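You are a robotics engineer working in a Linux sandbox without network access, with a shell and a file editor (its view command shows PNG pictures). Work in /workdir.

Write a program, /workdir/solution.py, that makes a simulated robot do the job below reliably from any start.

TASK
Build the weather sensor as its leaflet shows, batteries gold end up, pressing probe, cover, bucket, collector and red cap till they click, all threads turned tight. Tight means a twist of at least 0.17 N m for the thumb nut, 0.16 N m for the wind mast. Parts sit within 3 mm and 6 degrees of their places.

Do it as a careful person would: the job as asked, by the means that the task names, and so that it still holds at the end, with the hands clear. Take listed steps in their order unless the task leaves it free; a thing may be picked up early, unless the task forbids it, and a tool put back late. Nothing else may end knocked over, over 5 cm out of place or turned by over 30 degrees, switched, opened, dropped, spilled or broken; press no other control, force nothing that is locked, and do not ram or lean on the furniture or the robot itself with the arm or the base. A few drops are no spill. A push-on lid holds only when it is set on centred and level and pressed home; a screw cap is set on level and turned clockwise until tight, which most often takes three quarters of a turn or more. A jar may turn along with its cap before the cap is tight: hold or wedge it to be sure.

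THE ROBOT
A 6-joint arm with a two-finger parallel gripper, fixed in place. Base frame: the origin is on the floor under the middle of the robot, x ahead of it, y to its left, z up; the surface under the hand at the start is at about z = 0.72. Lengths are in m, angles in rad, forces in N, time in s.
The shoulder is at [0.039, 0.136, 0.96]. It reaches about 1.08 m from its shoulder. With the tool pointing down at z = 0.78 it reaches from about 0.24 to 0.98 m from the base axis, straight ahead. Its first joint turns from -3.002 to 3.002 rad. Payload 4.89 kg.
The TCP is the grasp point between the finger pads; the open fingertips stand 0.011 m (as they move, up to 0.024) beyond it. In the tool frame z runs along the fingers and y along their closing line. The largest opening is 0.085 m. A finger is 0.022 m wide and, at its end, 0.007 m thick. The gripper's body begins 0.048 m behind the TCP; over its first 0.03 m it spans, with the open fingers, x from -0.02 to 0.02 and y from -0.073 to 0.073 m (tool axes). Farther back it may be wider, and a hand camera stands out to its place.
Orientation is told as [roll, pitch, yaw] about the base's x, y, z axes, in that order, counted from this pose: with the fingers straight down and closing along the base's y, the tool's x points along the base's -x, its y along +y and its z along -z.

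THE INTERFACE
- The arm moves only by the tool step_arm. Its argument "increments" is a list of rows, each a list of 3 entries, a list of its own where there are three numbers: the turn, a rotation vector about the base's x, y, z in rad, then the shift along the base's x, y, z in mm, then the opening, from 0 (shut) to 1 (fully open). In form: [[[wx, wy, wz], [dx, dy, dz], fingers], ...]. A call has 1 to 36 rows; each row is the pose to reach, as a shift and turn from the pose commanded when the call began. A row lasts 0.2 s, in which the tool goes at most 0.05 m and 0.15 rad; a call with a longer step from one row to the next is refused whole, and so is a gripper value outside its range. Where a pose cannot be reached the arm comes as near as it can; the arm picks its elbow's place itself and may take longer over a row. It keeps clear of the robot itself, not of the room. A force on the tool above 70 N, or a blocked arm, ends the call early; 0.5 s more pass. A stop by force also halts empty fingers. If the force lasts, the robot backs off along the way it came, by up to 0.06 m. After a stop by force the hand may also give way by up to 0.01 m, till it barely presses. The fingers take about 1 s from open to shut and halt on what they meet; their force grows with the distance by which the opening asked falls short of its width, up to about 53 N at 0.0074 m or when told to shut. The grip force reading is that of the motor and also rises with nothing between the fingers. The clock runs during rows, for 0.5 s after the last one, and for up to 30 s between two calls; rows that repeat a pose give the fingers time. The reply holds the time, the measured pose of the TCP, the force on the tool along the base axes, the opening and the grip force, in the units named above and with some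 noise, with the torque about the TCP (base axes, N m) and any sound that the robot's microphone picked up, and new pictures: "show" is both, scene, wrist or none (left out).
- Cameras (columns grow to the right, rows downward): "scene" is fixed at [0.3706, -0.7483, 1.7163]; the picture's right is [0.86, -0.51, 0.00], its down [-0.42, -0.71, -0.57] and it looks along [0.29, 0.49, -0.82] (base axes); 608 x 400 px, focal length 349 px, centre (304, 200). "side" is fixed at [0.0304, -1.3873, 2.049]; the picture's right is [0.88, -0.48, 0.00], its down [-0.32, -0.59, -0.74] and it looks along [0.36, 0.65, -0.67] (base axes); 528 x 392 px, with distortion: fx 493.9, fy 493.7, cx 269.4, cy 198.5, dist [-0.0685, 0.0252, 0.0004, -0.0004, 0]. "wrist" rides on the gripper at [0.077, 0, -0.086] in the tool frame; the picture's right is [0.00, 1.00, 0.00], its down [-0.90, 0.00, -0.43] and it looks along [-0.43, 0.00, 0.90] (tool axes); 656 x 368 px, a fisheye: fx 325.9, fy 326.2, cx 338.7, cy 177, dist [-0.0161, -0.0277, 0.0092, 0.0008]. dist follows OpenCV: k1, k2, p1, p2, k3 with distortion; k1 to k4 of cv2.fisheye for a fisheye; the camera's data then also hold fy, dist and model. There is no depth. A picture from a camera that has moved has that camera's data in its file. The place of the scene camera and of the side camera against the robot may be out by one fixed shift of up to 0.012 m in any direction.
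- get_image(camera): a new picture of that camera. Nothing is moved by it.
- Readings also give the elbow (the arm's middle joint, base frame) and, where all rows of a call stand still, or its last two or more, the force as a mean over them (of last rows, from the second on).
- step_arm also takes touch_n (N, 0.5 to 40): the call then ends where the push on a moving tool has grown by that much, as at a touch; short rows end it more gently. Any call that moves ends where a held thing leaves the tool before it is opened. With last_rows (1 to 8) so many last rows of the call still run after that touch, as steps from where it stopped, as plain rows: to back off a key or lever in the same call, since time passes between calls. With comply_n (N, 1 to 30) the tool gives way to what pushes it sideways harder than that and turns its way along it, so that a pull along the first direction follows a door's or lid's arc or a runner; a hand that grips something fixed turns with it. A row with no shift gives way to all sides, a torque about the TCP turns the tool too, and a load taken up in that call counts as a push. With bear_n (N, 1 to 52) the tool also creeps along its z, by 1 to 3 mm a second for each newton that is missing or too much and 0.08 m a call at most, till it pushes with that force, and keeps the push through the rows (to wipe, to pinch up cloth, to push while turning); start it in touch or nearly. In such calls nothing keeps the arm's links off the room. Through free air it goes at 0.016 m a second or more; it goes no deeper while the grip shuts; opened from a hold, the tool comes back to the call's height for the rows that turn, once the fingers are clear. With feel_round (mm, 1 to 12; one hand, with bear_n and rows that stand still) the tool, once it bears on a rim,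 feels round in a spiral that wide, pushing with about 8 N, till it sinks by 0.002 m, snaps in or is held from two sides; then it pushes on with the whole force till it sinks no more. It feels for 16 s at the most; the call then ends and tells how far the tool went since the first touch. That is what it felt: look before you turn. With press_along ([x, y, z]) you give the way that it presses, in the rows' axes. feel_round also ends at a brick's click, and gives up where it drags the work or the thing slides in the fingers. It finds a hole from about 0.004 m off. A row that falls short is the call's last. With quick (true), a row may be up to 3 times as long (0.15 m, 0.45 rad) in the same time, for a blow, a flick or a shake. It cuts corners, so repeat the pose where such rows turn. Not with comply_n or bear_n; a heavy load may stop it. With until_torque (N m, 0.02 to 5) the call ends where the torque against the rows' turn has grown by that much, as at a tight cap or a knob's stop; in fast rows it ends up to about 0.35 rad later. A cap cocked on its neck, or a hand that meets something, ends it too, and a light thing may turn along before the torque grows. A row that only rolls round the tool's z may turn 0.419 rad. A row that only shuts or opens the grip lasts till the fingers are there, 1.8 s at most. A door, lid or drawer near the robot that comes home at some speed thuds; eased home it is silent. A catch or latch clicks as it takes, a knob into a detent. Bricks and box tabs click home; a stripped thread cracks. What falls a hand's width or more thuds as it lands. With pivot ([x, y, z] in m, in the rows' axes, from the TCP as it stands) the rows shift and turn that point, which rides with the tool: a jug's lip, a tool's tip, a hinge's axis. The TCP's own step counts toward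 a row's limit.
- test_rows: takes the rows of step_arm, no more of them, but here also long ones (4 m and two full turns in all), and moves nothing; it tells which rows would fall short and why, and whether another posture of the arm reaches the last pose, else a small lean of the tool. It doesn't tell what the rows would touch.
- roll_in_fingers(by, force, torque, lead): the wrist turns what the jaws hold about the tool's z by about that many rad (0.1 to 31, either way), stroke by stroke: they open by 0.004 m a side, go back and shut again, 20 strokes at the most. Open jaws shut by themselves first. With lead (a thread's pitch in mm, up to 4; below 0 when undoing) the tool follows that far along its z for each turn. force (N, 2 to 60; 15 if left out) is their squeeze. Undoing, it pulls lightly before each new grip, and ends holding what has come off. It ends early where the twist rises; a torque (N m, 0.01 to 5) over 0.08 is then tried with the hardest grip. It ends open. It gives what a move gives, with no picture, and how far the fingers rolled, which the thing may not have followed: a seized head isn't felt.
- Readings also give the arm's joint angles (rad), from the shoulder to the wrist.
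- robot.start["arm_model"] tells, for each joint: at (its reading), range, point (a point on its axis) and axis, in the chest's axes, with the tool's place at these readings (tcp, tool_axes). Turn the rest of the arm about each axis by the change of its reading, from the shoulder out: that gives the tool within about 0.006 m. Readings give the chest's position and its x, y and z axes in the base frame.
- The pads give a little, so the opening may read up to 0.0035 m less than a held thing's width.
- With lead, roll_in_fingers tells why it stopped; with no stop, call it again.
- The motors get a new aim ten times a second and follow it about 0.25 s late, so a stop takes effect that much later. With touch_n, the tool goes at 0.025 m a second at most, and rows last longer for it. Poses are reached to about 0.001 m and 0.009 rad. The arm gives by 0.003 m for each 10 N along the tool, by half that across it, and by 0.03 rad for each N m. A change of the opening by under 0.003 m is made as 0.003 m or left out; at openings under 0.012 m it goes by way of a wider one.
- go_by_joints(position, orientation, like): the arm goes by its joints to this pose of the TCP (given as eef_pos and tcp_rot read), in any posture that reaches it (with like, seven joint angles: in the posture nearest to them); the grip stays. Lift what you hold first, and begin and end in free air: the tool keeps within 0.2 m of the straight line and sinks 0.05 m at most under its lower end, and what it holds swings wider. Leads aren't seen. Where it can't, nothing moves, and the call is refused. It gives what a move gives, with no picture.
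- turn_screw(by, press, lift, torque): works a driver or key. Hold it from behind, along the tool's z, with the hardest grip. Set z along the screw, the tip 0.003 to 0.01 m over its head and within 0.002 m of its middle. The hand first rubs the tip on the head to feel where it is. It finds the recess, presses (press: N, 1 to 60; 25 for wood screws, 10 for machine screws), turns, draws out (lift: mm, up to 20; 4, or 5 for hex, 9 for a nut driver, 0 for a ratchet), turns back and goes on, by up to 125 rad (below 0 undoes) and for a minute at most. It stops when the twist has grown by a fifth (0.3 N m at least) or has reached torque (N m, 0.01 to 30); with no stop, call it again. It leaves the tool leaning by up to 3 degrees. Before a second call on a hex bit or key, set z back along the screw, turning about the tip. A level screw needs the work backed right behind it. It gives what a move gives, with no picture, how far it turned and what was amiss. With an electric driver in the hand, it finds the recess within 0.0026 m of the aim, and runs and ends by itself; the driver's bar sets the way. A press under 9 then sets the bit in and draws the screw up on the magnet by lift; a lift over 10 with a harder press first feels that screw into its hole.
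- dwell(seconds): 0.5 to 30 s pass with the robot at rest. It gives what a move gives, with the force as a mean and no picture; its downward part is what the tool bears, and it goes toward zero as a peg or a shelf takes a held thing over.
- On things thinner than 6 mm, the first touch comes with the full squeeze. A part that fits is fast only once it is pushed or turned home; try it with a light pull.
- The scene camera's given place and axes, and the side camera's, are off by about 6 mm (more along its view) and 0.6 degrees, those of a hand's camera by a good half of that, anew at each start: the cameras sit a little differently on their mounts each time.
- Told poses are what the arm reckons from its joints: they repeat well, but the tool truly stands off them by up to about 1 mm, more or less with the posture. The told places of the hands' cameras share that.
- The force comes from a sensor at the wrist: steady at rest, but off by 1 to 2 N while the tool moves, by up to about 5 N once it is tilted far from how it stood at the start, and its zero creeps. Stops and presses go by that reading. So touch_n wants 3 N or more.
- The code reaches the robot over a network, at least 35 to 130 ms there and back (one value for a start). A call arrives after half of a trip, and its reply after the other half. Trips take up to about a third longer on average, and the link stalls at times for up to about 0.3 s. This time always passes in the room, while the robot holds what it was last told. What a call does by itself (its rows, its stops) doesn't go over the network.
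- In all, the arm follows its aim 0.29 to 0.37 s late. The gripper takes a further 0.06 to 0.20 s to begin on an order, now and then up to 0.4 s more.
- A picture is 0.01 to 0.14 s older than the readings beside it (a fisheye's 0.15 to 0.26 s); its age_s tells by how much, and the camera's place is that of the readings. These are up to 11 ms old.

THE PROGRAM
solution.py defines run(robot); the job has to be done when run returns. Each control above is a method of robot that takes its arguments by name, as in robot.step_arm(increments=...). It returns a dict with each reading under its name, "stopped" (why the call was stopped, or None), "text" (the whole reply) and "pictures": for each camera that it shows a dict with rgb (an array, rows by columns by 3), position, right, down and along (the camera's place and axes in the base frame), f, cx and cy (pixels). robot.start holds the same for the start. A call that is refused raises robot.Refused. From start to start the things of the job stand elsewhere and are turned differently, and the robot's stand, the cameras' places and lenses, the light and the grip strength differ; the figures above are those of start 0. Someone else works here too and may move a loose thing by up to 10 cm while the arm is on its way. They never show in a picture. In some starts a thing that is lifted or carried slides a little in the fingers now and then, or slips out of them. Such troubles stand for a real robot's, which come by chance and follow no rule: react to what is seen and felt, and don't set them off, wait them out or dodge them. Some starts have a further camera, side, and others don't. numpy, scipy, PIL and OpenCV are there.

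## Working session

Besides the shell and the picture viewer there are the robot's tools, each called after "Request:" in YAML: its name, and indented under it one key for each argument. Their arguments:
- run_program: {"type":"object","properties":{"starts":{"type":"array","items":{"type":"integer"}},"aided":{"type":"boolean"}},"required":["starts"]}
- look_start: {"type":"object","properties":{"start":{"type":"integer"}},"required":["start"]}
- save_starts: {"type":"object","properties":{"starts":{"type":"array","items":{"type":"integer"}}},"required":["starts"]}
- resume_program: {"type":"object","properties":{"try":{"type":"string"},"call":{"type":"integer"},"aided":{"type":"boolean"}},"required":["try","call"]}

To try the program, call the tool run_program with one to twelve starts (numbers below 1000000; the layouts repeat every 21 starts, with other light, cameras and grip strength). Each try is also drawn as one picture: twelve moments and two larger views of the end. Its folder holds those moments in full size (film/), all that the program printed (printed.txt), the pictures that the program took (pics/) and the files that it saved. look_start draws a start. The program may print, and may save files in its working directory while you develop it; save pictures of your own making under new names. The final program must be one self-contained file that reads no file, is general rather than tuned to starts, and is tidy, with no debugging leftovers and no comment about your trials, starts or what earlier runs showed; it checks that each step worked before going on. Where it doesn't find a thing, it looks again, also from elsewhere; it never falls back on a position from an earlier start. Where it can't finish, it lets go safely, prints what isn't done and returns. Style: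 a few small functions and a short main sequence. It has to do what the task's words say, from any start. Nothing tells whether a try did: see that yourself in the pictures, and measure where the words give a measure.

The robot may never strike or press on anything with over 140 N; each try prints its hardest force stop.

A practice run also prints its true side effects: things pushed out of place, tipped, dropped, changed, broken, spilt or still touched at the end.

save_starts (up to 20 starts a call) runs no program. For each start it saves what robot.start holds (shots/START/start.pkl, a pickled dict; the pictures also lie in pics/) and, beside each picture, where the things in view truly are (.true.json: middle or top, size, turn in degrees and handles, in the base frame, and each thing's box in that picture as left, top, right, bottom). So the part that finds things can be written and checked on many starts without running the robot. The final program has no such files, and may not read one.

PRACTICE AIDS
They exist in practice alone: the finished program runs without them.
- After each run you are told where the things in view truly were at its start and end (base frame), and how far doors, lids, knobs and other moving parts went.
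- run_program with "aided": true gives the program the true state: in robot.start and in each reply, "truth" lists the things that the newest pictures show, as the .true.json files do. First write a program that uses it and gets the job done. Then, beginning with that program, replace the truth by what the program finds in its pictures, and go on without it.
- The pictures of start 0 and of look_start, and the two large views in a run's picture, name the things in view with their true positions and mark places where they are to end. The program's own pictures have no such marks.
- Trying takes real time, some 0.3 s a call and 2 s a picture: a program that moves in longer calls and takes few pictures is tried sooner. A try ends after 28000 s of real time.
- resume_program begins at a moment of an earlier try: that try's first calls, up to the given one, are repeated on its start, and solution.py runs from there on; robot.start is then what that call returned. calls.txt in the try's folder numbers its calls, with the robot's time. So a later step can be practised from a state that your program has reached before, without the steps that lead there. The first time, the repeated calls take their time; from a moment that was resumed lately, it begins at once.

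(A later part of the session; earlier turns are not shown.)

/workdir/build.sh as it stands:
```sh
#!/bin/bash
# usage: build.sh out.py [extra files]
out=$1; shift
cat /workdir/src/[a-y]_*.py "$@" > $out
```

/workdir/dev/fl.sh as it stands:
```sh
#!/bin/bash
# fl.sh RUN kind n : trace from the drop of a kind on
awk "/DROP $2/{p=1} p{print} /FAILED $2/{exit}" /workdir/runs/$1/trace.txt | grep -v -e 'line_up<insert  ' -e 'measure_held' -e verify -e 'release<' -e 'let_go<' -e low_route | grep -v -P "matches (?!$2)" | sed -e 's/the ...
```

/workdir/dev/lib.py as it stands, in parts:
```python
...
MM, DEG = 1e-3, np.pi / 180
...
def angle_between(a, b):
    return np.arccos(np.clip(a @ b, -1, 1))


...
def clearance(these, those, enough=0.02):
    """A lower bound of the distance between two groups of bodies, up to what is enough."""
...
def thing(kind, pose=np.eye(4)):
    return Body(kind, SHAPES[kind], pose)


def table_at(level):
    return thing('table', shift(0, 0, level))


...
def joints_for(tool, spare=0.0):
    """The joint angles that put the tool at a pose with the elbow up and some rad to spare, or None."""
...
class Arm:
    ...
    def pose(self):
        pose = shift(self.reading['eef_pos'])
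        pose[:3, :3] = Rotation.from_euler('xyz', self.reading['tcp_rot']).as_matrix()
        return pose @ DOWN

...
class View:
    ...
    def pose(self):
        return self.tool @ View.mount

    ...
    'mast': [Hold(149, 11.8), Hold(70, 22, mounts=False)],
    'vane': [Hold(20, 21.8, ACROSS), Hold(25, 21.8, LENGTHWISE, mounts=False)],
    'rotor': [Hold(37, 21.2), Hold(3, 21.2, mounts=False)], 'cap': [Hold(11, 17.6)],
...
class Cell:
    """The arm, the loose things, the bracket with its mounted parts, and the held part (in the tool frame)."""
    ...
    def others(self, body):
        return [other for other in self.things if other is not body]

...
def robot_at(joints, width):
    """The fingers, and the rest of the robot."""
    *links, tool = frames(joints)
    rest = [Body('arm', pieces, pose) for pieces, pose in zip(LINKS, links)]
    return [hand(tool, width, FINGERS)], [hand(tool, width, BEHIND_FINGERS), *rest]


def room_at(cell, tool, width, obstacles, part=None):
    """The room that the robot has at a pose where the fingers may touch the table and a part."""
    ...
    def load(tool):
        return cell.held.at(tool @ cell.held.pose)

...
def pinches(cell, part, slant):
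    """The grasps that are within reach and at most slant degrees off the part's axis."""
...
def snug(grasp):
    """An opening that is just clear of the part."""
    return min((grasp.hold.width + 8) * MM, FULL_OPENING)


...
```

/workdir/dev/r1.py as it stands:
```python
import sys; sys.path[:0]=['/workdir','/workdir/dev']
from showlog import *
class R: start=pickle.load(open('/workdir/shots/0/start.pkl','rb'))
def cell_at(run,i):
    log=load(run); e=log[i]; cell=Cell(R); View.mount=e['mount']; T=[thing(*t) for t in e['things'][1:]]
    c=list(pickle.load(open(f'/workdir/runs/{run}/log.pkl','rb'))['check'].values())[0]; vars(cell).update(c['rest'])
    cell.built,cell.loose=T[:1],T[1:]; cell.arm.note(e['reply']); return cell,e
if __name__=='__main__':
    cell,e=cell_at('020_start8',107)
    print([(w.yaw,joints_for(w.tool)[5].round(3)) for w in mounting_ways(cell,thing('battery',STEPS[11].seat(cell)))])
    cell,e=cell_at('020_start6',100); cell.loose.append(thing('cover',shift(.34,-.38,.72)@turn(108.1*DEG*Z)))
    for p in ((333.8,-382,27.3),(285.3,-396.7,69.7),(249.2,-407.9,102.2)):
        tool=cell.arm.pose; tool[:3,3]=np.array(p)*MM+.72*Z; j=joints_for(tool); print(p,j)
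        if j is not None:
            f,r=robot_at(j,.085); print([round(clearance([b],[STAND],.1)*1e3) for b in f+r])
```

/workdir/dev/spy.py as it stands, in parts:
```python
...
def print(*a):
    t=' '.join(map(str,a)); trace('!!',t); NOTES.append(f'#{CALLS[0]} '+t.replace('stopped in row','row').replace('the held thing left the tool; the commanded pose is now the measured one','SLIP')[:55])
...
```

```bash
cd /workdir; for a in "49 guard" "61 collector" ; do set -- $a; echo "=== $a"; dev/fl.sh 023_start$1 $2 200 | grep -v -e '^  #' -e 'fit ' -e hollow | head -32; done
```

```text
=== 49 guard
 DROP guard 28/30 at [150.0, 47.0, 152.0]
!! guard: test drop
  matches guard [('', 1.21, 627, -553, -1)]
  matches guard [('', 0.57, 628, -554, -1), ('', -0.33, 595, -524, -1), ('', -0.4, 548, -470, -1), ('', -0.48, 614, -602, -1)]
  propped guard 0.85 (632.1,-553.4,24.0) [110.5, -10.8, -145.9] pic 118
  inspected guard [628.0, -554.0, 738.0] [-0.58, -0.05, -0.81] pic 118 [('f guard', 11, 144)]
== 2 guard at call 310 real 1772s cpu 405s rss 457
  matches guard [('', 0.18, 641, -553, -1), ('', -0.19, 596, -523, -1), ('', -0.34, 670, -510, -1), ('', -0.35, 581, -569, -1), ('', -0.57, 693, -548, -1), ('', -0.62, 51
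  inspected guard [628.0, -553.0, 738.0] [-0.58, -0.05, -0.81] pic 122 [('f guard', 11, 144)]
 pick guard r=0.793 up=-1 lean=52 open=22 hold=14
!! guard: the fingers cannot get at the guard
  matches guard [('', 1.25, 640, -549, -1)]
  matches guard [('', 0.15, 645, -554, -1), ('', -0.34, 604, -524, -1), ('', -0.4, 591, -473, -1), ('', -0.45, 687, -519, -1), ('', -0.55, 601, -577, -1), ('', -0.64, 521
  propped guard 0.81 (645.9,-548.7,24.1) [22.0, 35.2, -178.2] pic 145
  inspected guard [642.0, -550.0, 738.0] [-0.55, -0.19, -0.82] pic 145 [('f guard', 11, 144)]
== 2 guard at call 370 real 2078s cpu 480s rss 460
  matches guard [('', 0.18, 652, -561, -1), ('', -0.2, 608, -514, -1), ('', -0.36, 687, -522, -1), ('', -0.4, 556, -485, -1), ('', -0.47, 516, -588, 1), ('', -0.51, 616, 
  propped guard 0.93 (645.5,-548.7,24.3) [-82.2, -7.9, 145.5] pic 149
  inspected guard [641.0, -550.0, 738.0] [-0.55, -0.19, -0.82] pic 149 [('f guard', 11, 144)]
 pick guard r=0.800 up=-1 lean=59 open=22 hold=14
!! guard: the guard is not properly in the fingers
  matches guard [('', 1.22, 650, -541, -1)]
  matches guard [('', 0.13, 661, -539, -1), ('', -0.29, 609, -522, -1), ('', -0.36, 698, -505, -1), ('', -0.38, 596, -476, -1), ('', -0.44, 542, -467, -1)]
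  propped guard 0.99 (655.0,-540.6,23.8) [138.7, -21.3, -150.3] pic 171
  inspected guard [651.0, -542.0, 737.0] [-0.56, -0.16, -0.81] pic 171 [('f guard', 11, 144)]
== 2 guard at call 429 real 2374s cpu 559s rss 460
  matches guard [('', 0.18, 661, -552, -1), ('', -0.28, 605, -537, -1), ('', -0.31, 693, -514, -1), ('', -0.39, 556, -485, -1), ('', -0.49, 631, -593, -1), ('', -1.53, 52
  propped guard 0.87 (655.3,-540.8,23.9) [-10.0, 32.7, 165.2] pic 175
  inspected guard [651.0, -542.0, 737.0] [-0.56, -0.17, -0.81] pic 175 [('f guard', 11, 144)]
 pick guard r=0.802 up=-1 lean=59 open=22 hold=14
!! guard: the guard is not properly in the fingers
  matches guard [('', 1.11, 665, -520, -1)]
=== 61 collector
 DROP collector 7/10 at [194.0, 32.0, 132.0]
!! collector: test drop
  matches collector [('', 1.41, 831, 506, 0)]
  on_seat collector -0.22 [-0.5, -0.6, 17.3, -3.0, 1.6, -0.0] pic 103
  matches collector [('', 1.41, 831, 506, 0)]
 seek collector
  matches collector [('', -0.41, 656, 302, 0), ('', -0.46, 828, 217, 0), ('', -1.45, 716, 305, 0), ('', -1.49, 788, 260, 0)]
  propped collector -0.04 (735.5,110.3,218.8) [-92.3, 7.9, -177.2] pic 107
  matches collector [('', -0.32, 370, 282, 1), ('', -0.51, 312, 351, 0), ('', -1.43, 357, 426, 0), ('', -1.44, 523, 428, 0)]
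  propped collector 0.25 (438.4,282.7,137.6) [-3.7, -34.5, -29.5] pic 111
  matches collector [('', -0.49, 639, 329, 0), ('', -1.24, 450, 200, 1), ('', -1.25, 408, 255, 1), ('', -1.27, 591, 364, 0)]
  propped collector -0.16 (536.1,122.5,199.2) [50.6, -30.2, -151.4] pic 115
  matches collector [('', -0.48, 655, 285, 0)]
  propped collector 0.05 (639.2,99.0,177.2) [-21.8, -78.8, -153.0] pic 119
 sought None
== 1 collector at call 295 real 1604s cpu 394s rss 460
!! collector: no collector is to be seen
  matches collector [('', 1.38, 855, 491, 0)]
  on_seat collector -0.24 [0.4, -0.5, 17.7, -0.8, 1.3, -0.0] pic 140
  matches collector [('', 1.38, 855, 491, 0)]
 seek collector
  matches collector [('', -1.14, 473, 235, 0), ('', -1.23, 580, 370, 0), ('', -1.34, 631, 366, 1), ('', -1.45, 716, 305, 0)]
  propped collector -0.18 (592.4,88.2,181.1) [131.3, -60.7, 128.2] pic 144
  matches collector [('', -0.32, 366, 286, 1), ('', -1.43, 353, 425, 0), ('', -1.46, 520, 430, 0), ('', -1.46, 313, 352, 0)]
  propped collector 0.25 (444.5,264.3,128.8) [-104.0, -38.0, 20.3] pic 148
  matches collector [('', -0.5, 638, 317, 0), ('', -1.24, 406, 276, 0), ('', -1.24, 451, 199, 1), ('', -1.28, 590, 361, 0)]
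  propped collector -0.18 (487.2,136.9,174.3) [104.3, -46.2, 97.0] pic 152
  matches collector [('', -0.49, 654, 285, 0)]
  propped collector 0.03 (637.3,100.3,170.4) [-41.3, -82.9, -133.8] pic 156
 sought None
== 1 collector at call 375 real 2180s cpu 576s rss 466
!! collector: no collector is to be seen
```

```bash
cd /workdir/dev; cat > p7.py <<'E'
from r1 import *
for a in sys.argv[1:]:
    T,p,rest=pickle.load(open(f'/workdir/v/insp_{a}.pkl','rb')); cell=Cell(R); vars(cell).update(rest); cell.barred=[]
    T=[thing(*t) for t in T]; part=thing(*p); cell.built,cell.loose=T[:1],T[1:]+[part]; O=cell.others(part)
    print(a,[(b.kind,round(clearance([b],[part],.2)*1e3)) for b in O if clearance([b],[part],.2)<.12])
    for g in list(pinches(cell,part,180))[::2]:
        j=joints_for(g.tool); f,r=robot_at(j,snug(g))
        print(g.hold.height,g.yaw,round(angle_between(-g.tool[:3,2],part.pose[:3,2])/DEG),[round(1e3*x,1) for x in (clearance(f,[part]),clearance(f,O),clearance(r,O),clearance(r,[part]),clearance(r,[table_at(cell.level)]),room_at(cell,g.tool,snug(g),O,part))])
E
timeout 100 python p7.py 55_261 61_326; grep -n -B3 -A8 'matches collector \[(.., 1.41' ../runs/023_start61/trace.txt | cut -c1-150 | head -30
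```

```text
55_261 [('bracket', 14), ('bucket', 61), ('collector', 31), ('guard', 86), ('mast', 60), ('cover', 65), ('nut', 81), ('cap', 27), ('battery', 85), ('block', 3)]
25 90 90 [np.float64(-1.8), np.float64(-7.8), np.float64(5.6), 20.0, 20.0, np.float64(-7.8)]
25 90 105 [np.float64(-2.4), np.float64(-9.0), np.float64(-9.9), 20.0, 20.0, np.float64(-9.9)]
25 90 120 [np.float64(-2.7), np.float64(-9.7), np.float64(-23.6), np.float64(18.1), 20.0, np.float64(-23.6)]
25 90 130 [np.float64(-3.0), np.float64(-9.1), np.float64(-33.6), np.float64(13.7), 20.0, np.float64(-33.6)]
25 90 135 [np.float64(-3.3), np.float64(-8.6), np.float64(-39.1), np.float64(12.7), 20.0, np.float64(-39.1)]
25 90 142 [np.float64(-3.8), np.float64(-8.1), np.float64(-41.8), np.float64(11.5), 20.0, np.float64(-41.8)]
25 270 90 [np.float64(-1.8), np.float64(-7.8), np.float64(-6.9), 20.0, 20.0, np.float64(-7.8)]
25 270 75 [np.float64(-2.9), np.float64(-10.9), np.float64(9.4), 20.0, 20.0, np.float64(-10.9)]
25 270 60 [np.float64(-2.3), np.float64(-11.6), np.float64(16.3), 20.0, 20.0, np.float64(-11.6)]
25 270 50 [np.float64(-0.5), np.float64(-11.9), np.float64(10.7), 20.0, 20.0, np.float64(-11.9)]
25 270 45 [np.float64(0.2), np.float64(-12.1), np.float64(7.6), 20.0, 20.0, np.float64(-12.1)]
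25 270 38 [np.float64(0.9), np.float64(-12.4), np.float64(2.9), 20.0, 20.0, np.float64(-12.4)]
61_326 [('bracket', 6), ('bucket', 56), ('mast', 55), ('plate', 98), ('cover', 56), ('rotor', 75), ('probe', 100), ('battery', 81), ('block', 5)]
25 90 90 [np.float64(-1.8), np.float64(-8.9), np.float64(17.0), 20.0, 20.0, np.float64(-8.9)]
25 90 105 [np.float64(-2.4), np.float64(-8.9), np.float64(7.3), 20.0, 20.0, np.float64(-8.9)]
25 90 120 [np.float64(-2.7), np.float64(-9.6), np.float64(-3.6), np.float64(18.1), 20.0, np.float64(-9.6)]
25 90 130 [np.float64(-3.0), np.float64(-9.5), np.float64(-16.0), np.float64(13.7), 20.0, np.float64(-16.0)]
25 90 135 [np.float64(-3.3), np.float64(-9.1), np.float64(-20.5), np.float64(12.7), 20.0, np.float64(-20.5)]
25 90 142 [np.float64(-3.8), np.float64(-8.6), np.float64(-25.0), np.float64(11.5), 20.0, np.float64(-25.0)]
25 270 90 [np.float64(-1.8), np.float64(-8.9), np.float64(17.0), 20.0, 20.0, np.float64(-8.9)]
25 270 75 [np.float64(-2.9), np.float64(-11.5), 20.0, 20.0, 20.0, np.float64(-11.5)]
25 270 60 [np.float64(-2.3), np.float64(-12.2), np.float64(14.5), 20.0, 20.0, np.float64(-12.2)]
25 270 50 [np.float64(-0.5), np.float64(-12.4), np.float64(7.5), 20.0, 20.0, np.float64(-12.4)]
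25 270 45 [np.float64(0.2), np.float64(-12.6), np.float64(3.7), 20.0, 20.0, np.float64(-12.6)]
25 270 38 [np.float64(0.9), np.float64(-12.8), np.float64(-2.0), 20.0, 20.0, -1000.0]
143-  matches bracket [('', 1.49, 547, 238, 1)]
144-  fit find_bracket bracket q=0.76 moved [-0.0, 0.1, 0.0, 0.0, 0.0, 0.0] pic 99 mount [ 75.6   3.3 -86.2]
145-  matches leaflet [('', 1.36, 771, 396, 1)]
146:  matches collector [('', 1.41, 831, 506, 0)]
147-  matches plate [('p', 1.5, 280, 645, 1), ('p', 1.48, 376, 208, 1), ('p', 1.47, 197, 356, 1), ('p', 1.42, 59, 420, 1), ('p', 1.36, 334, 496, 1), (
148-  matches mast [('', 1.44, 249, 408, 0)]
149-  matches cover [('', 1.39, 516, 4, 0)]
150-  matches rotor [('', 1.21, 680, -25, 1)]
151-  matches guard [('', 1.15, 950, -9, 1)]
152-  matches vane [('', 1.01, 674, -152, 1)]
153-  matches probe [('', 1.0, 423, 111, 0)]
154-  matches nut [('', 1.23, 161, 562, 1), ('', 1.22, 441, 501, 1)]
--
159-  matches battery [('', 0.83, 851, -42, 1), ('', 0.71, 713, 254, 1), ('', 0.65, 684, 80, 1), ('', -0.0, 879, -30, 0), ('', -0.1, 869, -66, 0), (''
160-  matches block [('', 0.71, 508, 120, 1), ('', -0.12, 1143, -110, 1), ('', -0.23, 504, 61, 1)]
161-  on_seat collector -0.22 [-0.5, -0.6, 17.3, -3.0, 1.6, -0.0] pic 103
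162:  matches collector [('', 1.41, 831, 506, 0)]
163- seek collector
164-  matches collector [('', -0.41, 656, 302, 0), ('', -0.46, 828, 217, 0), ('', -1.45, 716, 305, 0), ('', -1.49, 788, 260, 0)]
165-   hollow 0.41
166-   hollow 0.5
167-   hollow 0.15
168-   hollow 0.5
169-  propped collector -0.04 (735.5,110.3,218.8) [-92.3, 7.9, -177.2] pic 107
170-  matches collector [('', -0.32, 370, 282, 1), ('', -0.51, 312, 351, 0), ('', -1.43, 357, 426, 0), ('', -1.44, 523, 428, 0)]
```

```bash
cd /workdir; awk '/DROP vane 3\/5/{p=1} p{print} /FAILED vane/{exit}' runs/023_start50/trace.txt | grep -v -e 'line_up<insert  ' -e 'measure_held' -e verify -e 'release<' -e 'let_go<' -e low_route -e hollow -e find_bracket | grep -v -P "matches (?!vane)" | cut -c1-170 | head -50
```

```text
 DROP vane 3/5 at [193.0, 127.0, 31.0]
!! vane: test drop
  matches vane [('', 1.27, 739, 188, 0)]
  matches vane [('', 0.97, 739, 189, 0)]
  inspected vane [739.0, 189.0, 731.0] [-0.78, -0.63, 0.0] pic 369 [('nd vane', 6, 90)]
== 4 vane at call 920 real 4136s cpu 1019s rss 485
  matches vane [('', 1.05, 739, 189, 0)]
  inspected vane [739.0, 189.0, 731.0] [-0.78, -0.63, 0.0] pic 373 [('nd vane', 5, 90)]
 pick vane r=0.705 up=0 lean=15 open=42 hold=21.8
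  fit approach vane q=0.44 moved [-0.6, -1.7, 0.0, -0.0, 0.0, 0.9] pic 374
  #932 seize<pick  t=2661 (737.0,190.0,51.8) F=[0.2, 0.5, 0.0] Tz=0.02 w=41.6 g=0
  #933 seize<pick {'touch_n': 5} t=2663 (733.7,187.0,36.5) F=[0.1, 0.6, 1.0] Tz=0.04 w=41.6 g=0 stopped in row 7: TOUCH
!! vane: the fingers cannot get at the vane
  matches vane [('', 1.28, 739, 188, 0)]
== 4 vane at call 970 real 4304s cpu 1098s rss 485
  matches vane [('', 1.07, 739, 188, 0)]
  inspected vane [739.0, 188.0, 731.0] [-0.78, -0.63, 0.0] pic 396 [('nd vane', 6, 90)]
 pick vane r=0.705 up=0 lean=15 open=42 hold=21.8
  fit approach vane q=0.61 moved [0.3, 0.7, 0.0, 0.0, -0.0, 0.4] pic 397
  #983 seize<pick  t=2795 (737.6,191.5,51.2) F=[-0.1, 0.4, 0.1] Tz=0.04 w=42.2 g=0
  #984 seize<pick {'touch_n': 5} t=2797 (735.1,189.2,36.5) F=[0.3, 0.9, 1.0] Tz=0.03 w=42.2 g=0 stopped in row 7: TOUCH
!! vane: the fingers cannot get at the vane
  matches vane [('', 1.25, 739, 188, 0)]
== 4 vane at call 1020 real 4472s cpu 1166s rss 490
  matches vane [('', 1.02, 739, 188, 0)]
  inspected vane [739.0, 188.0, 731.0] [-0.78, -0.63, 0.0] pic 418 [('nd vane', 7, 90)]
 pick vane r=0.705 up=0 lean=30 open=42 hold=21.8
  fit approach vane q=0.42 moved [-1.0, -0.0, 0.0, 0.0, -0.0, 0.6] pic 419
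  #1032 seize<pick  t=2924 (744.2,196.8,49.2) F=[0.7, 0.8, 0.5] Tz=0.02 w=41.3 g=0
  #1033 seize<pick {'touch_n': 5} t=2926 (738.6,191.7,36.9) F=[0.9, 1.2, 1.1] Tz=0.02 w=41.6 g=0 stopped in row 7: TOUCH
!! vane: the fingers cannot get at the vane
 FAILED vane
```

```bash
cd /workdir; sed -i "s/Hold(25, 21.8, LENGTHWISE, mounts=False)/Hold(28, 21.8, LENGTHWISE, mounts=False)/" src/f_plan.py; cat dev/state.py | head -5; ./build.sh dev/lib.py; cd dev; timeout 100 python i1.py 023_start50 vane 373; timeout 100 python p7.py 50_373 | sed 's/np.float64//g'; timeout 300 python p4.py 50_373; cd ..; tail -3 dev/spy.py | cut -c1-200; grep -n 'STATE' dev/spy.py dev/drop2.py src/* | cut -c1-120; cat dev/drop2.py
```

```text
import sys,pickle,zlib,base64
d=pickle.load(open(f'/workdir/runs/{sys.argv[1]}/log.pkl','rb'))['check']
if len(sys.argv)<3: print({k:v['tag'] for k,v in d.items()}); sys.exit()
c=d[int(sys.argv[2])]; c['call']=int(sys.argv[2])
if len(sys.argv)>3: c['tag']=int(sys.argv[3])
50 vane 373   -> [739, 189, 731] [-0.78, -0.63, 0.0]  8s
50_373 [('bracket', 35), ('bucket', 82), ('collector', 56), ('guard', 86), ('leaflet', 89), ('rotor', 120), ('battery', 80), ('battery', 104)]
28 90 90 [(1.2), 20.0, (-10.4), 20.0, 20.0, (-10.4)]
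28 90 105 [(0.5), 20.0, (7.7), 20.0, 20.0, (7.7)]
28 90 120 [(-0.1), 20.0, 20.0, (18.1), 20.0, (18.1)]
28 90 130 [(-0.7), 20.0, (6.1), (13.7), 20.0, (6.1)]
28 90 135 [(-1.1), 20.0, (-19.3), (11.6), 20.0, (-19.3)]
28 90 142 [(-2.0), 20.0, (-35.2), (9.5), 20.0, -1000.0]
28 270 90 [(1.2), 20.0, (-5.4), 20.0, 20.0, (-5.4)]
28 270 75 [(0.0), 20.0, (-20.9), 20.0, 20.0, (-20.9)]
28 270 60 [(-0.8), (16.7), (-35.5), 20.0, 20.0, (-35.5)]
28 270 50 [(1.5), (13.2), (-44.1), 20.0, 20.0, (-44.1)]
28 270 45 [(2.3), (11.8), (-45.3), 20.0, 20.0, (-45.3)]
28 270 38 [(3.2), (10.1), (-46.3), 20.0, 20.0, (-46.3)]
50_373 vane ['regrasp h28 lean15 90->90', 'regrasp h28 lean40 90->0', 'MOUNT'] 0s
    finally:
        checkpoint(CELLS[0],'end'); dump(); builtins.print(f'built {len(CELLS[0].built)-1}/20',*(FAILED if DROP else NOTES[-5:]),sep='; ')
T0=time.time(); STATE=None; LAST=None
dev/spy.py:68:    c=pickle.loads(zlib.decompress(base64.b64decode(STATE))); CALLS[0]=c['call']
dev/spy.py:117:    try: (resumed if STATE else _run)(Spy(robot))
dev/spy.py:121:T0=time.time(); STATE=None; LAST=None
DROP=0.8; TRIES=5; EACH=2; UPTO=7; STEPS[:]=STEPS[13:]+STEPS[:13]; GROUPS=(0,3,7,20); DROPPED+=[0,0,6]
```

```bash
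cd /workdir; ./build.sh solution.py dev/spy.py; python -c "import ast;ast.parse(open('solution.py').read())"; grep -c 'DROP=0.8' solution.py; df -h /workdir | tail -1; du -sh runs
```

```text
0
/dev/vda        252G   12G   70G  15% /
9.9G	runs
```

Request:
run_program:
  starts: [64,66,70,73,75,76,77,78,79,80]

```text
start 64: the program ran to its end; ended at 2402 s after 908 calls; force stops 0; side effects: none; picture: runs/024_start64/film.png
truly, at the start (base frame, m): sensor bracket middle [0.675, -0.392, 0.791], turned -135.0 degrees; shield plate middle [0.649, -0.171, 0.728], turned -138.0 degrees; shield plate middle [1.029, -0.122, 0.728], turned 152.0 degrees; shield plate middle [0.94, 0.006, 0.728], turned -153.0 degrees; shield plate middle [0.794, -0.122, 0.728], turned 21.0 degrees; shield plate middle [0.873, -0.216, 0.728], turned 131.0 degrees; solar roof middle [0.964, -0.19, 0.727], turned -51.0 degrees; green battery middle [0.554, -0.286, 0.745], turned 164.0 degrees; green battery middle [0.743, -0.512, 0.745], turned -19.0 degrees; green battery middle [0.651, -0.684, 0.745], turned 161.0 degrees; wind vane middle [0.271, -0.658, 0.733], turned -90.0 degrees; cup rotor middle [0.342, -0.531, 0.742], turned -136.0 degrees; leaf guard middle [0.544, -0.758, 0.733], turned 131.0 degrees; temperature probe middle [0.669, -0.263, 0.728], turned -51.0 degrees; thumb nut middle [0.943, -0.315, 0.728], turned 140.0 degrees; thumb nut middle [0.67, -0.525, 0.728], turned -93.0 degrees
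truly, at the end (base frame, m): sensor bracket middle [0.675, -0.392, 0.791], turned -135.0 degrees; shield plate middle [0.771, -0.296, 0.782], turned -135.0 degrees; shield plate middle [0.771, -0.296, 0.827], turned -135.0 degrees; shield plate middle [0.77, -0.297, 0.812], turned -135.0 degrees; shield plate middle [0.77, -0.296, 0.797], turned 45.0 degrees; shield plate middle [0.77, -0.297, 0.767], turned -135.0 degrees; solar roof middle [0.771, -0.296, 0.842], turned 45.0 degrees; green battery middle [0.685, -0.353, 0.785], turned -169.0 degrees; green battery middle [0.7, -0.367, 0.785], turned 42.0 degrees; green battery middle [0.715, -0.381, 0.785], turned 41.0 degrees; wind vane middle [0.644, -0.424, 0.903], turned -135.0 degrees; cup rotor middle [0.641, -0.428, 0.939], turned -132.0 degrees; leaf guard middle [0.58, -0.488, 0.84], turned 131.0 degrees; temperature probe middle [0.77, -0.296, 0.787], turned -72.0 degrees; thumb nut middle [0.746, -0.321, 0.857], turned 91.0 degrees; thumb nut middle [0.794, -0.272, 0.857], turned -123.0 degrees
built 20/20; #129 plate: the plate is not where it was; #185 plate: the bracket is not where it was; #461 battery: row 8: SLIP; #822 rotor: row 7: SLIP

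start 66: the program ran to its end; ended at 2756 s after 1000 calls; force stops 0; side effects: none; picture: runs/024_start66/film.png
truly, at the start (base frame, m): sensor bracket middle [0.706, 0.292, 0.791], turned -89.0 degrees; shield plate middle [0.463, 0.401, 0.728], turned 104.0 degrees; shield plate middle [0.759, 0.769, 0.728], turned -172.0 degrees; shield plate middle [0.572, 0.533, 0.728], turned 52.0 degrees; shield plate middle [0.837, 0.395, 0.728], turned -119.0 degrees; shield plate middle [0.626, 0.789, 0.728], turned -16.0 degrees; solar roof middle [0.723, 0.62, 0.727], turned 2.0 degrees; green battery middle [0.544, 0.217, 0.745], turned 177.0 degrees; green battery middle [0.842, 0.174, 0.745], turned 113.0 degrees; green battery middle [0.597, 0.049, 0.745], turned -107.0 degrees; wind vane middle [0.529, -0.047, 0.733], turned -86.0 degrees; cup rotor middle [0.697, -0.016, 0.742], turned -92.0 degrees; leaf guard middle [0.625, -0.176, 0.733], turned 21.0 degrees; temperature probe middle [0.508, 0.154, 0.728], turned 63.0 degrees; thumb nut middle [0.798, 0.213, 0.728], turned -15.0 degrees; thumb nut middle [0.798, 0.556, 0.728], turned 92.0 degrees
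truly, at the end (base frame, m): sensor bracket middle [0.706, 0.292, 0.791], turned -89.0 degrees; shield plate middle [0.704, 0.428, 0.797], turned 91.0 degrees; shield plate middle [0.704, 0.427, 0.812], turned -89.0 degrees; shield plate middle [0.704, 0.427, 0.782], turned 91.0 degrees; shield plate middle [0.704, 0.427, 0.767], turned -89.0 degrees; shield plate middle [0.704, 0.427, 0.827], turned 91.0 degrees; solar roof middle [0.705, 0.427, 0.842], turned 91.0 degrees; green battery middle [0.706, 0.328, 0.785], turned -137.0 degrees; green battery middle [0.686, 0.327, 0.785], turned 129.0 degrees; wind vane middle [0.707, 0.249, 0.903], turned -89.0 degrees; cup rotor middle [0.709, 0.243, 0.939], turned -85.0 degrees; leaf guard middle [0.708, 0.157, 0.84], turned 51.0 degrees; temperature probe middle [0.704, 0.428, 0.787], turned -165.0 degrees; thumb nut middle [0.704, 0.461, 0.857], turned -19.0 degrees; thumb nut middle [0.705, 0.393, 0.857], turned 50.0 degrees; battery cover middle [0.706, 0.327, 0.788], turned -89.0 degrees
built 20/20; #99 probe: the probe is not where it was; #179 probe: the probe is not where it was; #223 probe: the probe is not where it was; #896 vane: the vane does not go on

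start 70: the program ran to its end; ended at 1658 s after 622 calls; force stops 0; side effects: none; picture: runs/024_start70/film.png
truly, at the start (base frame, m): sensor bracket middle [0.742, -0.329, 0.791], turned -135.0 degrees; shield plate middle [0.936, -0.287, 0.728], turned -142.0 degrees; shield plate middle [0.729, -0.094, 0.728], turned -131.0 degrees; shield plate middle [0.953, 0.16, 0.728], turned 59.0 degrees; shield plate middle [0.834, -0.025, 0.728], turned -121.0 degrees; shield plate middle [1.096, 0.038, 0.728], turned 8.0 degrees; solar roof middle [0.948, -0.123, 0.727], turned 37.0 degrees; green battery middle [0.498, -0.263, 0.745], turned -162.0 degrees; green battery middle [0.541, -0.388, 0.745], turned 37.0 degrees; green battery middle [0.456, -0.615, 0.745], turned 91.0 degrees; wind vane middle [0.381, -0.415, 0.733], turned -142.0 degrees; cup rotor middle [0.522, -0.522, 0.742], turned 151.0 degrees; leaf guard middle [0.346, -0.611, 0.733], turned 43.0 degrees; temperature probe middle [0.641, -0.144, 0.728], turned 25.0 degrees; thumb nut middle [1.021, -0.011, 0.728], turned 101.0 degrees; thumb nut middle [0.692, -0.178, 0.728], turned -177.0 degrees
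truly, at the end (base frame, m): sensor bracket middle [0.743, -0.329, 0.791], turned -135.0 degrees; shield plate middle [0.838, -0.233, 0.812], turned -135.0 degrees; shield plate middle [0.838, -0.233, 0.767], turned -135.0 degrees; shield plate middle [0.838, -0.233, 0.797], turned 46.0 degrees; shield plate middle [0.838, -0.233, 0.782], turned -135.0 degrees; shield plate middle [0.837, -0.233, 0.827], turned 45.0 degrees; solar roof middle [0.838, -0.232, 0.842], turned 45.0 degrees; green battery middle [0.753, -0.289, 0.785], turned -147.0 degrees; green battery middle [0.767, -0.304, 0.785], turned 96.0 degrees; green battery middle [0.782, -0.318, 0.785], turned -73.0 degrees; wind vane middle [0.711, -0.36, 0.903], turned -134.0 degrees; cup rotor middle [0.709, -0.365, 0.939], turned -132.0 degrees; leaf guard middle [0.647, -0.425, 0.84], turned 73.0 degrees; temperature probe middle [0.837, -0.233, 0.787], turned 167.0 degrees; thumb nut middle [0.813, -0.257, 0.857], turned 19.0 degrees; thumb nut middle [0.861, -0.208, 0.857], turned 149.0 degrees
built 20/20; #140 plate: the plate is not where it was

start 73: the program ran to its end; ended at 1780 s after 654 calls; force stops 0; side effects: none; picture: runs/024_start73/film.png
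truly, at the start (base frame, m): sensor bracket middle [0.697, 0.246, 0.791], turned -91.0 degrees; shield plate middle [0.529, 0.301, 0.728], turned -89.0 degrees; shield plate middle [0.535, 0.486, 0.728], turned -75.0 degrees; shield plate middle [0.832, 0.617, 0.728], turned -104.0 degrees; shield plate middle [0.697, 0.574, 0.728], turned -82.0 degrees; shield plate middle [0.672, 0.765, 0.728], turned -24.0 degrees; solar roof middle [0.536, 0.631, 0.727], turned 98.0 degrees; green battery middle [0.593, 0.297, 0.745], turned -40.0 degrees; green battery middle [0.541, 0.192, 0.745], turned -160.0 degrees; green battery middle [0.634, 0.466, 0.745], turned 87.0 degrees; wind vane middle [0.503, -0.041, 0.733], turned 74.0 degrees; cup rotor middle [0.636, -0.04, 0.742], turned -106.0 degrees; leaf guard middle [0.92, -0.141, 0.733], turned -84.0 degrees; temperature probe middle [0.52, 0.098, 0.728], turned -62.0 degrees; thumb nut middle [0.775, 0.523, 0.728], turned 94.0 degrees; thumb nut middle [0.812, 0.287, 0.728], turned -96.0 degrees
truly, at the end (base frame, m): sensor bracket middle [0.697, 0.246, 0.791], turned -91.0 degrees; shield plate middle [0.7, 0.381, 0.797], turned -91.0 degrees; shield plate middle [0.7, 0.381, 0.782], turned -91.0 degrees; shield plate middle [0.7, 0.381, 0.812], turned -91.0 degrees; shield plate middle [0.7, 0.381, 0.767], turned -91.0 degrees; shield plate middle [0.7, 0.381, 0.827], turned 89.0 degrees; solar roof middle [0.699, 0.381, 0.842], turned 89.0 degrees; green battery middle [0.697, 0.281, 0.785], turned 4.0 degrees; green battery middle [0.676, 0.282, 0.785], turned -146.0 degrees; green battery middle [0.718, 0.281, 0.785], turned -110.0 degrees; wind vane middle [0.695, 0.202, 0.903], turned -91.0 degrees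; cup rotor middle [0.698, 0.197, 0.939], turned -85.0 degrees; leaf guard middle [0.694, 0.111, 0.84], turned -70.0 degrees; temperature probe middle [0.7, 0.381, 0.787], turned -166.0 degrees; thumb nut middle [0.7, 0.415, 0.857], turned 60.0 degrees; thumb nut middle [0.699, 0.347, 0.857], turned -131.0 degrees
built 20/20

start 75: the program ran to its end; ended at 1882 s after 682 calls; force stops 0; side effects: none; picture: runs/024_start75/film.png
truly, at the start (base frame, m): sensor bracket middle [0.746, -0.322, 0.791], turned -135.0 degrees; shield plate middle [0.698, -0.183, 0.728], turned -177.0 degrees; shield plate middle [0.813, 0.017, 0.728], turned 174.0 degrees; shield plate middle [0.956, 0.127, 0.728], turned -107.0 degrees; shield plate middle [0.883, -0.085, 0.728], turned -136.0 degrees; shield plate middle [1.117, -0.051, 0.728], turned 94.0 degrees; solar roof middle [0.972, -0.25, 0.727], turned 40.0 degrees; green battery middle [0.913, -0.353, 0.745], turned -91.0 degrees; green battery middle [0.603, -0.214, 0.745], turned 176.0 degrees; green battery middle [0.904, -0.306, 0.745], turned 164.0 degrees; wind vane middle [0.493, -0.389, 0.733], turned 136.0 degrees; cup rotor middle [0.435, -0.469, 0.742], turned -144.0 degrees; leaf guard middle [0.447, -0.674, 0.733], turned 5.0 degrees; temperature probe middle [0.978, -0.044, 0.728], turned -156.0 degrees; thumb nut middle [1.064, -0.153, 0.728], turned -90.0 degrees; thumb nut middle [0.804, -0.41, 0.728], turned -22.0 degrees
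truly, at the end (base frame, m): sensor bracket middle [0.741, -0.319, 0.791], turned -133.0 degrees; shield plate middle [0.834, -0.221, 0.782], turned -133.0 degrees; shield plate middle [0.834, -0.22, 0.797], turned -133.0 degrees; shield plate middle [0.834, -0.221, 0.812], turned -133.0 degrees; shield plate middle [0.833, -0.22, 0.767], turned -133.0 degrees; shield plate middle [0.834, -0.22, 0.827], turned -133.0 degrees; solar roof middle [0.834, -0.22, 0.842], turned 47.0 degrees; green battery middle [0.78, -0.307, 0.785], turned 62.0 degrees; green battery middle [0.75, -0.279, 0.785], turned 177.0 degrees; green battery middle [0.765, -0.294, 0.785], turned -164.0 degrees; wind vane middle [0.711, -0.352, 0.903], turned -133.0 degrees; cup rotor middle [0.708, -0.356, 0.939], turned -130.0 degrees; leaf guard middle [0.649, -0.418, 0.84], turned 37.0 degrees; temperature probe middle [0.833, -0.221, 0.787], turned 154.0 degrees; thumb nut middle [0.81, -0.246, 0.857], turned -170.0 degrees; thumb nut middle [0.857, -0.196, 0.857], turned -36.0 degrees
built 20/20

start 76: the program ran to its end; ended at 1893 s after 695 calls; force stops 0; side effects: none; picture: runs/024_start76/film.png
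truly, at the start (base frame, m): sensor bracket middle [0.705, -0.05, 0.791], turned -90.0 degrees; shield plate middle [0.51, 0.108, 0.728], turned -95.0 degrees; shield plate middle [0.488, 0.284, 0.728], turned 126.0 degrees; shield plate middle [0.597, 0.216, 0.728], turned -93.0 degrees; shield plate middle [0.846, 0.315, 0.728], turned -148.0 degrees; shield plate middle [0.612, 0.377, 0.728], turned -77.0 degrees; solar roof middle [0.705, 0.232, 0.727], turned -87.0 degrees; green battery middle [0.871, -0.063, 0.745], turned 22.0 degrees; green battery middle [0.809, -0.368, 0.745], turned -8.0 degrees; green battery middle [0.566, 0.009, 0.745], turned 94.0 degrees; wind vane middle [0.488, -0.408, 0.733], turned -77.0 degrees; cup rotor middle [0.901, -0.413, 0.742], turned -86.0 degrees; leaf guard middle [0.731, -0.552, 0.733], turned -115.0 degrees; temperature probe middle [0.566, -0.368, 0.728], turned 45.0 degrees; thumb nut middle [0.748, 0.386, 0.728], turned 164.0 degrees; thumb nut middle [0.61, 0.033, 0.728], turned -152.0 degrees
truly, at the end (base frame, m): sensor bracket middle [0.705, -0.05, 0.791], turned -90.0 degrees; shield plate middle [0.705, 0.085, 0.782], turned 90.0 degrees; shield plate middle [0.705, 0.084, 0.812], turned 90.0 degrees; shield plate middle [0.704, 0.086, 0.767], turned 90.0 degrees; shield plate middle [0.705, 0.085, 0.797], turned 90.0 degrees; shield plate middle [0.705, 0.084, 0.827], turned 90.0 degrees; solar roof middle [0.704, 0.085, 0.842], turned -90.0 degrees; green battery middle [0.684, -0.015, 0.785], turned 52.0 degrees; green battery middle [0.725, -0.015, 0.785], turned -143.0 degrees; green battery middle [0.705, -0.016, 0.785], turned 48.0 degrees; wind vane middle [0.705, -0.094, 0.903], turned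 -90.0 degrees; cup rotor middle [0.706, -0.099, 0.939], turned -87.0 degrees; leaf guard middle [0.705, -0.185, 0.84], turned -99.0 degrees; temperature probe middle [0.705, 0.085, 0.787], turned 132.0 degrees; thumb nut middle [0.705, 0.051, 0.857], turned 133.0 degrees; thumb nut middle [0.705, 0.119, 0.857], turned -172.0 degrees
built 20/20; #67 probe: the probe is not where it was

start 77: the program ran to its end; ended at 1555 s after 543 calls; force stops 0; side effects: none; picture: runs/024_start77/film.png
truly, at the start (base frame, m): sensor bracket middle [0.534, 0.18, 0.791], turned -45.0 degrees; shield plate middle [0.612, 0.308, 0.728], turned 136.0 degrees; shield plate middle [0.354, 0.108, 0.728], turned 129.0 degrees; shield plate middle [0.211, 0.306, 0.728], turned 119.0 degrees; shield plate middle [0.421, 0.525, 0.728], turned -59.0 degrees; shield plate middle [0.121, 0.404, 0.728], turned 76.0 degrees; solar roof middle [0.305, 0.382, 0.727], turned 160.0 degrees; green battery middle [0.359, 0.228, 0.745], turned -115.0 degrees; green battery middle [0.634, 0.221, 0.745], turned -119.0 degrees; green battery middle [0.696, 0.18, 0.745], turned 20.0 degrees; wind vane middle [0.699, -0.265, 0.733], turned 137.0 degrees; cup rotor middle [0.744, -0.146, 0.742], turned 43.0 degrees; leaf guard middle [0.92, -0.06, 0.733], turned -47.0 degrees; temperature probe middle [0.722, -0.041, 0.728], turned -119.0 degrees; thumb nut middle [0.458, 0.137, 0.728], turned -131.0 degrees; thumb nut middle [0.439, 0.049, 0.728], turned -5.0 degrees
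truly, at the end (base frame, m): sensor bracket middle [0.534, 0.18, 0.791], turned -45.0 degrees; shield plate middle [0.438, 0.275, 0.767], turned 135.0 degrees; shield plate middle [0.439, 0.276, 0.782], turned 135.0 degrees; shield plate middle [0.438, 0.275, 0.797], turned -45.0 degrees; shield plate middle [0.439, 0.276, 0.812], turned 135.0 degrees; shield plate middle [0.438, 0.276, 0.827], turned -45.0 degrees; solar roof middle [0.439, 0.276, 0.842], turned 135.0 degrees; green battery middle [0.493, 0.191, 0.785], turned -70.0 degrees; green battery middle [0.508, 0.205, 0.785], turned -148.0 degrees; green battery middle [0.523, 0.22, 0.785], turned -129.0 degrees; wind vane middle [0.565, 0.15, 0.903], turned -45.0 degrees; cup rotor middle [0.561, 0.167, 0.939], turned 79.0 degrees; leaf guard middle [0.629, 0.085, 0.84], turned -32.0 degrees; temperature probe middle [0.438, 0.275, 0.787], turned -150.0 degrees; thumb nut middle [0.414, 0.3, 0.857], turned 167.0 degrees; thumb nut middle [0.462, 0.252, 0.857], turned -23.0 degrees
built 20/20

start 78: the program ran to its end; ended at 4435 s after 1660 calls; force stops 0; side effects: none; picture: runs/024_start78/film.png
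truly, at the start (base frame, m): sensor bracket middle [0.68, -0.473, 0.791], turned -139.0 degrees; shield plate middle [0.681, -0.267, 0.728], turned 135.0 degrees; shield plate middle [0.716, -0.164, 0.728], turned -127.0 degrees; shield plate middle [0.891, -0.002, 0.728], turned 56.0 degrees; shield plate middle [0.815, -0.23, 0.728], turned -149.0 degrees; shield plate middle [0.997, -0.151, 0.728], turned -111.0 degrees; solar roof middle [0.916, -0.308, 0.727], turned 59.0 degrees; green battery middle [0.833, -0.471, 0.745], turned -27.0 degrees; green battery middle [0.742, -0.59, 0.745], turned 80.0 degrees; green battery middle [0.467, -0.48, 0.745], turned -114.0 degrees; wind vane middle [0.244, -0.652, 0.733], turned 160.0 degrees; cup rotor middle [0.41, -0.636, 0.742], turned -155.0 degrees; leaf guard middle [0.465, -0.863, 0.733], turned 72.0 degrees; temperature probe middle [0.791, -0.067, 0.728], turned 11.0 degrees; thumb nut middle [0.928, -0.47, 0.728], turned 47.0 degrees; thumb nut middle [0.644, -0.344, 0.728], turned 71.0 degrees
truly, at the end (base frame, m): sensor bracket middle [0.68, -0.473, 0.791], turned -139.0 degrees; shield plate middle [0.781, -0.385, 0.767], turned -139.0 degrees; shield plate middle [0.782, -0.384, 0.797], turned -139.0 degrees; shield plate middle [0.782, -0.384, 0.812], turned 41.0 degrees; shield plate middle [0.782, -0.384, 0.782], turned -139.0 degrees; shield plate middle [0.781, -0.384, 0.827], turned -139.0 degrees; solar roof middle [0.781, -0.384, 0.842], turned 41.0 degrees; green battery middle [0.706, -0.451, 0.785], turned 44.0 degrees; green battery middle [0.692, -0.434, 0.785], turned 91.0 degrees; green battery middle [0.72, -0.465, 0.785], turned 63.0 degrees; wind vane middle [0.646, -0.502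, 0.903], turned -139.0 degrees; cup rotor middle [0.643, -0.506, 0.939], turned -136.0 degrees; leaf guard middle [0.577, -0.562, 0.84], turned 70.0 degrees; temperature probe middle [0.782, -0.384, 0.787], turned -73.0 degrees; thumb nut middle [0.756, -0.407, 0.857], turned 47.0 degrees; thumb nut middle [0.807, -0.362, 0.857], turned 47.0 degrees
built 20/20; #728 plate: the plate does not go on; #957 battery: no battery is to be seen; #1144 guard: the guard is not properly in the fingers; #1360 mast: the mast cannot be taken; #1545 mast: the mast cannot be taken

start 79: the program ran to its end; ended at 1660 s after 608 calls; force stops 0; side effects: none; picture: runs/024_start79/film.png
truly, at the start (base frame, m): sensor bracket middle [0.675, -0.392, 0.791], turned -135.0 degrees; shield plate middle [0.661, -0.18, 0.728], turned 132.0 degrees; shield plate middle [0.742, -0.074, 0.728], turned -138.0 degrees; shield plate middle [0.914, 0.049, 0.728], turned 164.0 degrees; shield plate middle [0.805, -0.134, 0.728], turned -137.0 degrees; shield plate middle [0.984, -0.244, 0.728], turned -116.0 degrees; solar roof middle [0.864, -0.187, 0.727], turned -135.0 degrees; green battery middle [0.793, -0.399, 0.745], turned -66.0 degrees; green battery middle [0.787, -0.49, 0.745], turned 127.0 degrees; green battery middle [0.768, -0.454, 0.745], turned -177.0 degrees; wind vane middle [0.221, -0.635, 0.733], turned -128.0 degrees; cup rotor middle [0.443, -0.593, 0.742], turned -126.0 degrees; leaf guard middle [0.336, -0.734, 0.733], turned -120.0 degrees; temperature probe middle [0.567, -0.241, 0.728], turned 31.0 degrees; thumb nut middle [1.043, -0.141, 0.728], turned 73.0 degrees; thumb nut middle [0.524, -0.291, 0.728], turned -108.0 degrees
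truly, at the end (base frame, m): sensor bracket middle [0.675, -0.392, 0.791], turned -135.0 degrees; shield plate middle [0.771, -0.297, 0.767], turned -135.0 degrees; shield plate middle [0.771, -0.297, 0.797], turned -135.0 degrees; shield plate middle [0.771, -0.297, 0.812], turned -135.0 degrees; shield plate middle [0.77, -0.297, 0.782], turned -135.0 degrees; shield plate middle [0.771, -0.297, 0.827], turned -135.0 degrees; solar roof middle [0.771, -0.297, 0.842], turned 45.0 degrees; green battery middle [0.701, -0.368, 0.785], turned -21.0 degrees; green battery middle [0.715, -0.383, 0.785], turned -68.0 degrees; green battery middle [0.685, -0.352, 0.785], turned -162.0 degrees; wind vane middle [0.644, -0.424, 0.903], turned -135.0 degrees; cup rotor middle [0.642, -0.428, 0.939], turned -132.0 degrees; leaf guard middle [0.58, -0.489, 0.84], turned -105.0 degrees; temperature probe middle [0.771, -0.297, 0.787], turned -60.0 degrees; thumb nut middle [0.747, -0.321, 0.857], turned 5.0 degrees; thumb nut middle [0.795, -0.273, 0.857], turned -124.0 degrees
built 20/20; #255 nut: the nut is not where it was

start 80: the program ran to its end; ended at 1022 s after 429 calls; force stops 0; side effects: none; picture: runs/024_start80/film.png
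truly, at the start (base frame, m): sensor bracket middle [0.675, -0.463, 0.791], turned -135.0 degrees; shield plate middle [0.636, -0.25, 0.728], turned -124.0 degrees; shield plate middle [0.906, -0.328, 0.728], turned -26.0 degrees; shield plate middle [0.883, -0.001, 0.728], turned 55.0 degrees; shield plate middle [0.754, -0.179, 0.728], turned -106.0 degrees; shield plate middle [0.981, -0.038, 0.728], turned -140.0 degrees; solar roof middle [1.054, -0.116, 0.727], turned 140.0 degrees; green battery middle [0.484, -0.353, 0.745], turned -20.0 degrees; green battery middle [0.474, -0.587, 0.745], turned -156.0 degrees; green battery middle [0.642, -0.379, 0.745], turned -107.0 degrees; wind vane middle [0.27, -0.572, 0.733], turned -129.0 degrees; cup rotor middle [0.379, -0.615, 0.742], turned -140.0 degrees; leaf guard middle [0.319, -0.762, 0.733], turned 23.0 degrees; temperature probe middle [0.776, -0.493, 0.728], turned 142.0 degrees; thumb nut middle [0.457, -0.396, 0.728], turned -129.0 degrees; thumb nut middle [0.769, -0.067, 0.728], turned -143.0 degrees
truly, at the end (base frame, m): sensor bracket middle [0.675, -0.463, 0.791], turned -135.0 degrees; shield plate middle [0.693, -0.299, 0.728], turned -51.0 degrees; shield plate middle [0.771, -0.368, 0.768], turned 45.0 degrees; shield plate middle [0.883, -0.001, 0.728], turned 55.0 degrees; shield plate middle [0.754, -0.179, 0.728], turned -106.0 degrees; shield plate middle [0.981, -0.038, 0.728], turned -140.0 degrees; solar roof middle [1.054, -0.116, 0.727], turned 140.0 degrees; green battery middle [0.484, -0.353, 0.745], turned -20.0 degrees; green battery middle [0.474, -0.587, 0.745], turned -156.0 degrees; green battery middle [0.642, -0.379, 0.745], turned -107.0 degrees; wind vane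 middle [0.27, -0.572, 0.733], turned -129.0 degrees; cup rotor middle [0.379, -0.615, 0.742], turned -140.0 degrees; leaf guard middle [0.319, -0.762, 0.733], turned 23.0 degrees; temperature probe middle [0.77, -0.368, 0.787], turned 166.0 degrees; thumb nut middle [0.457, -0.396, 0.728], turned -129.0 degrees; thumb nut middle [0.769, -0.067, 0.728], turned -143.0 degrees
built 2/20; #265 plate: the bracket is not where it was; #320 plate: the bracket is not where it was; #373 plate: the bracket is not where it was; #421 plate: the bracket is not where it was; #429 Not done: plate, plate, plate, plate, roof, nut, nut, b
```

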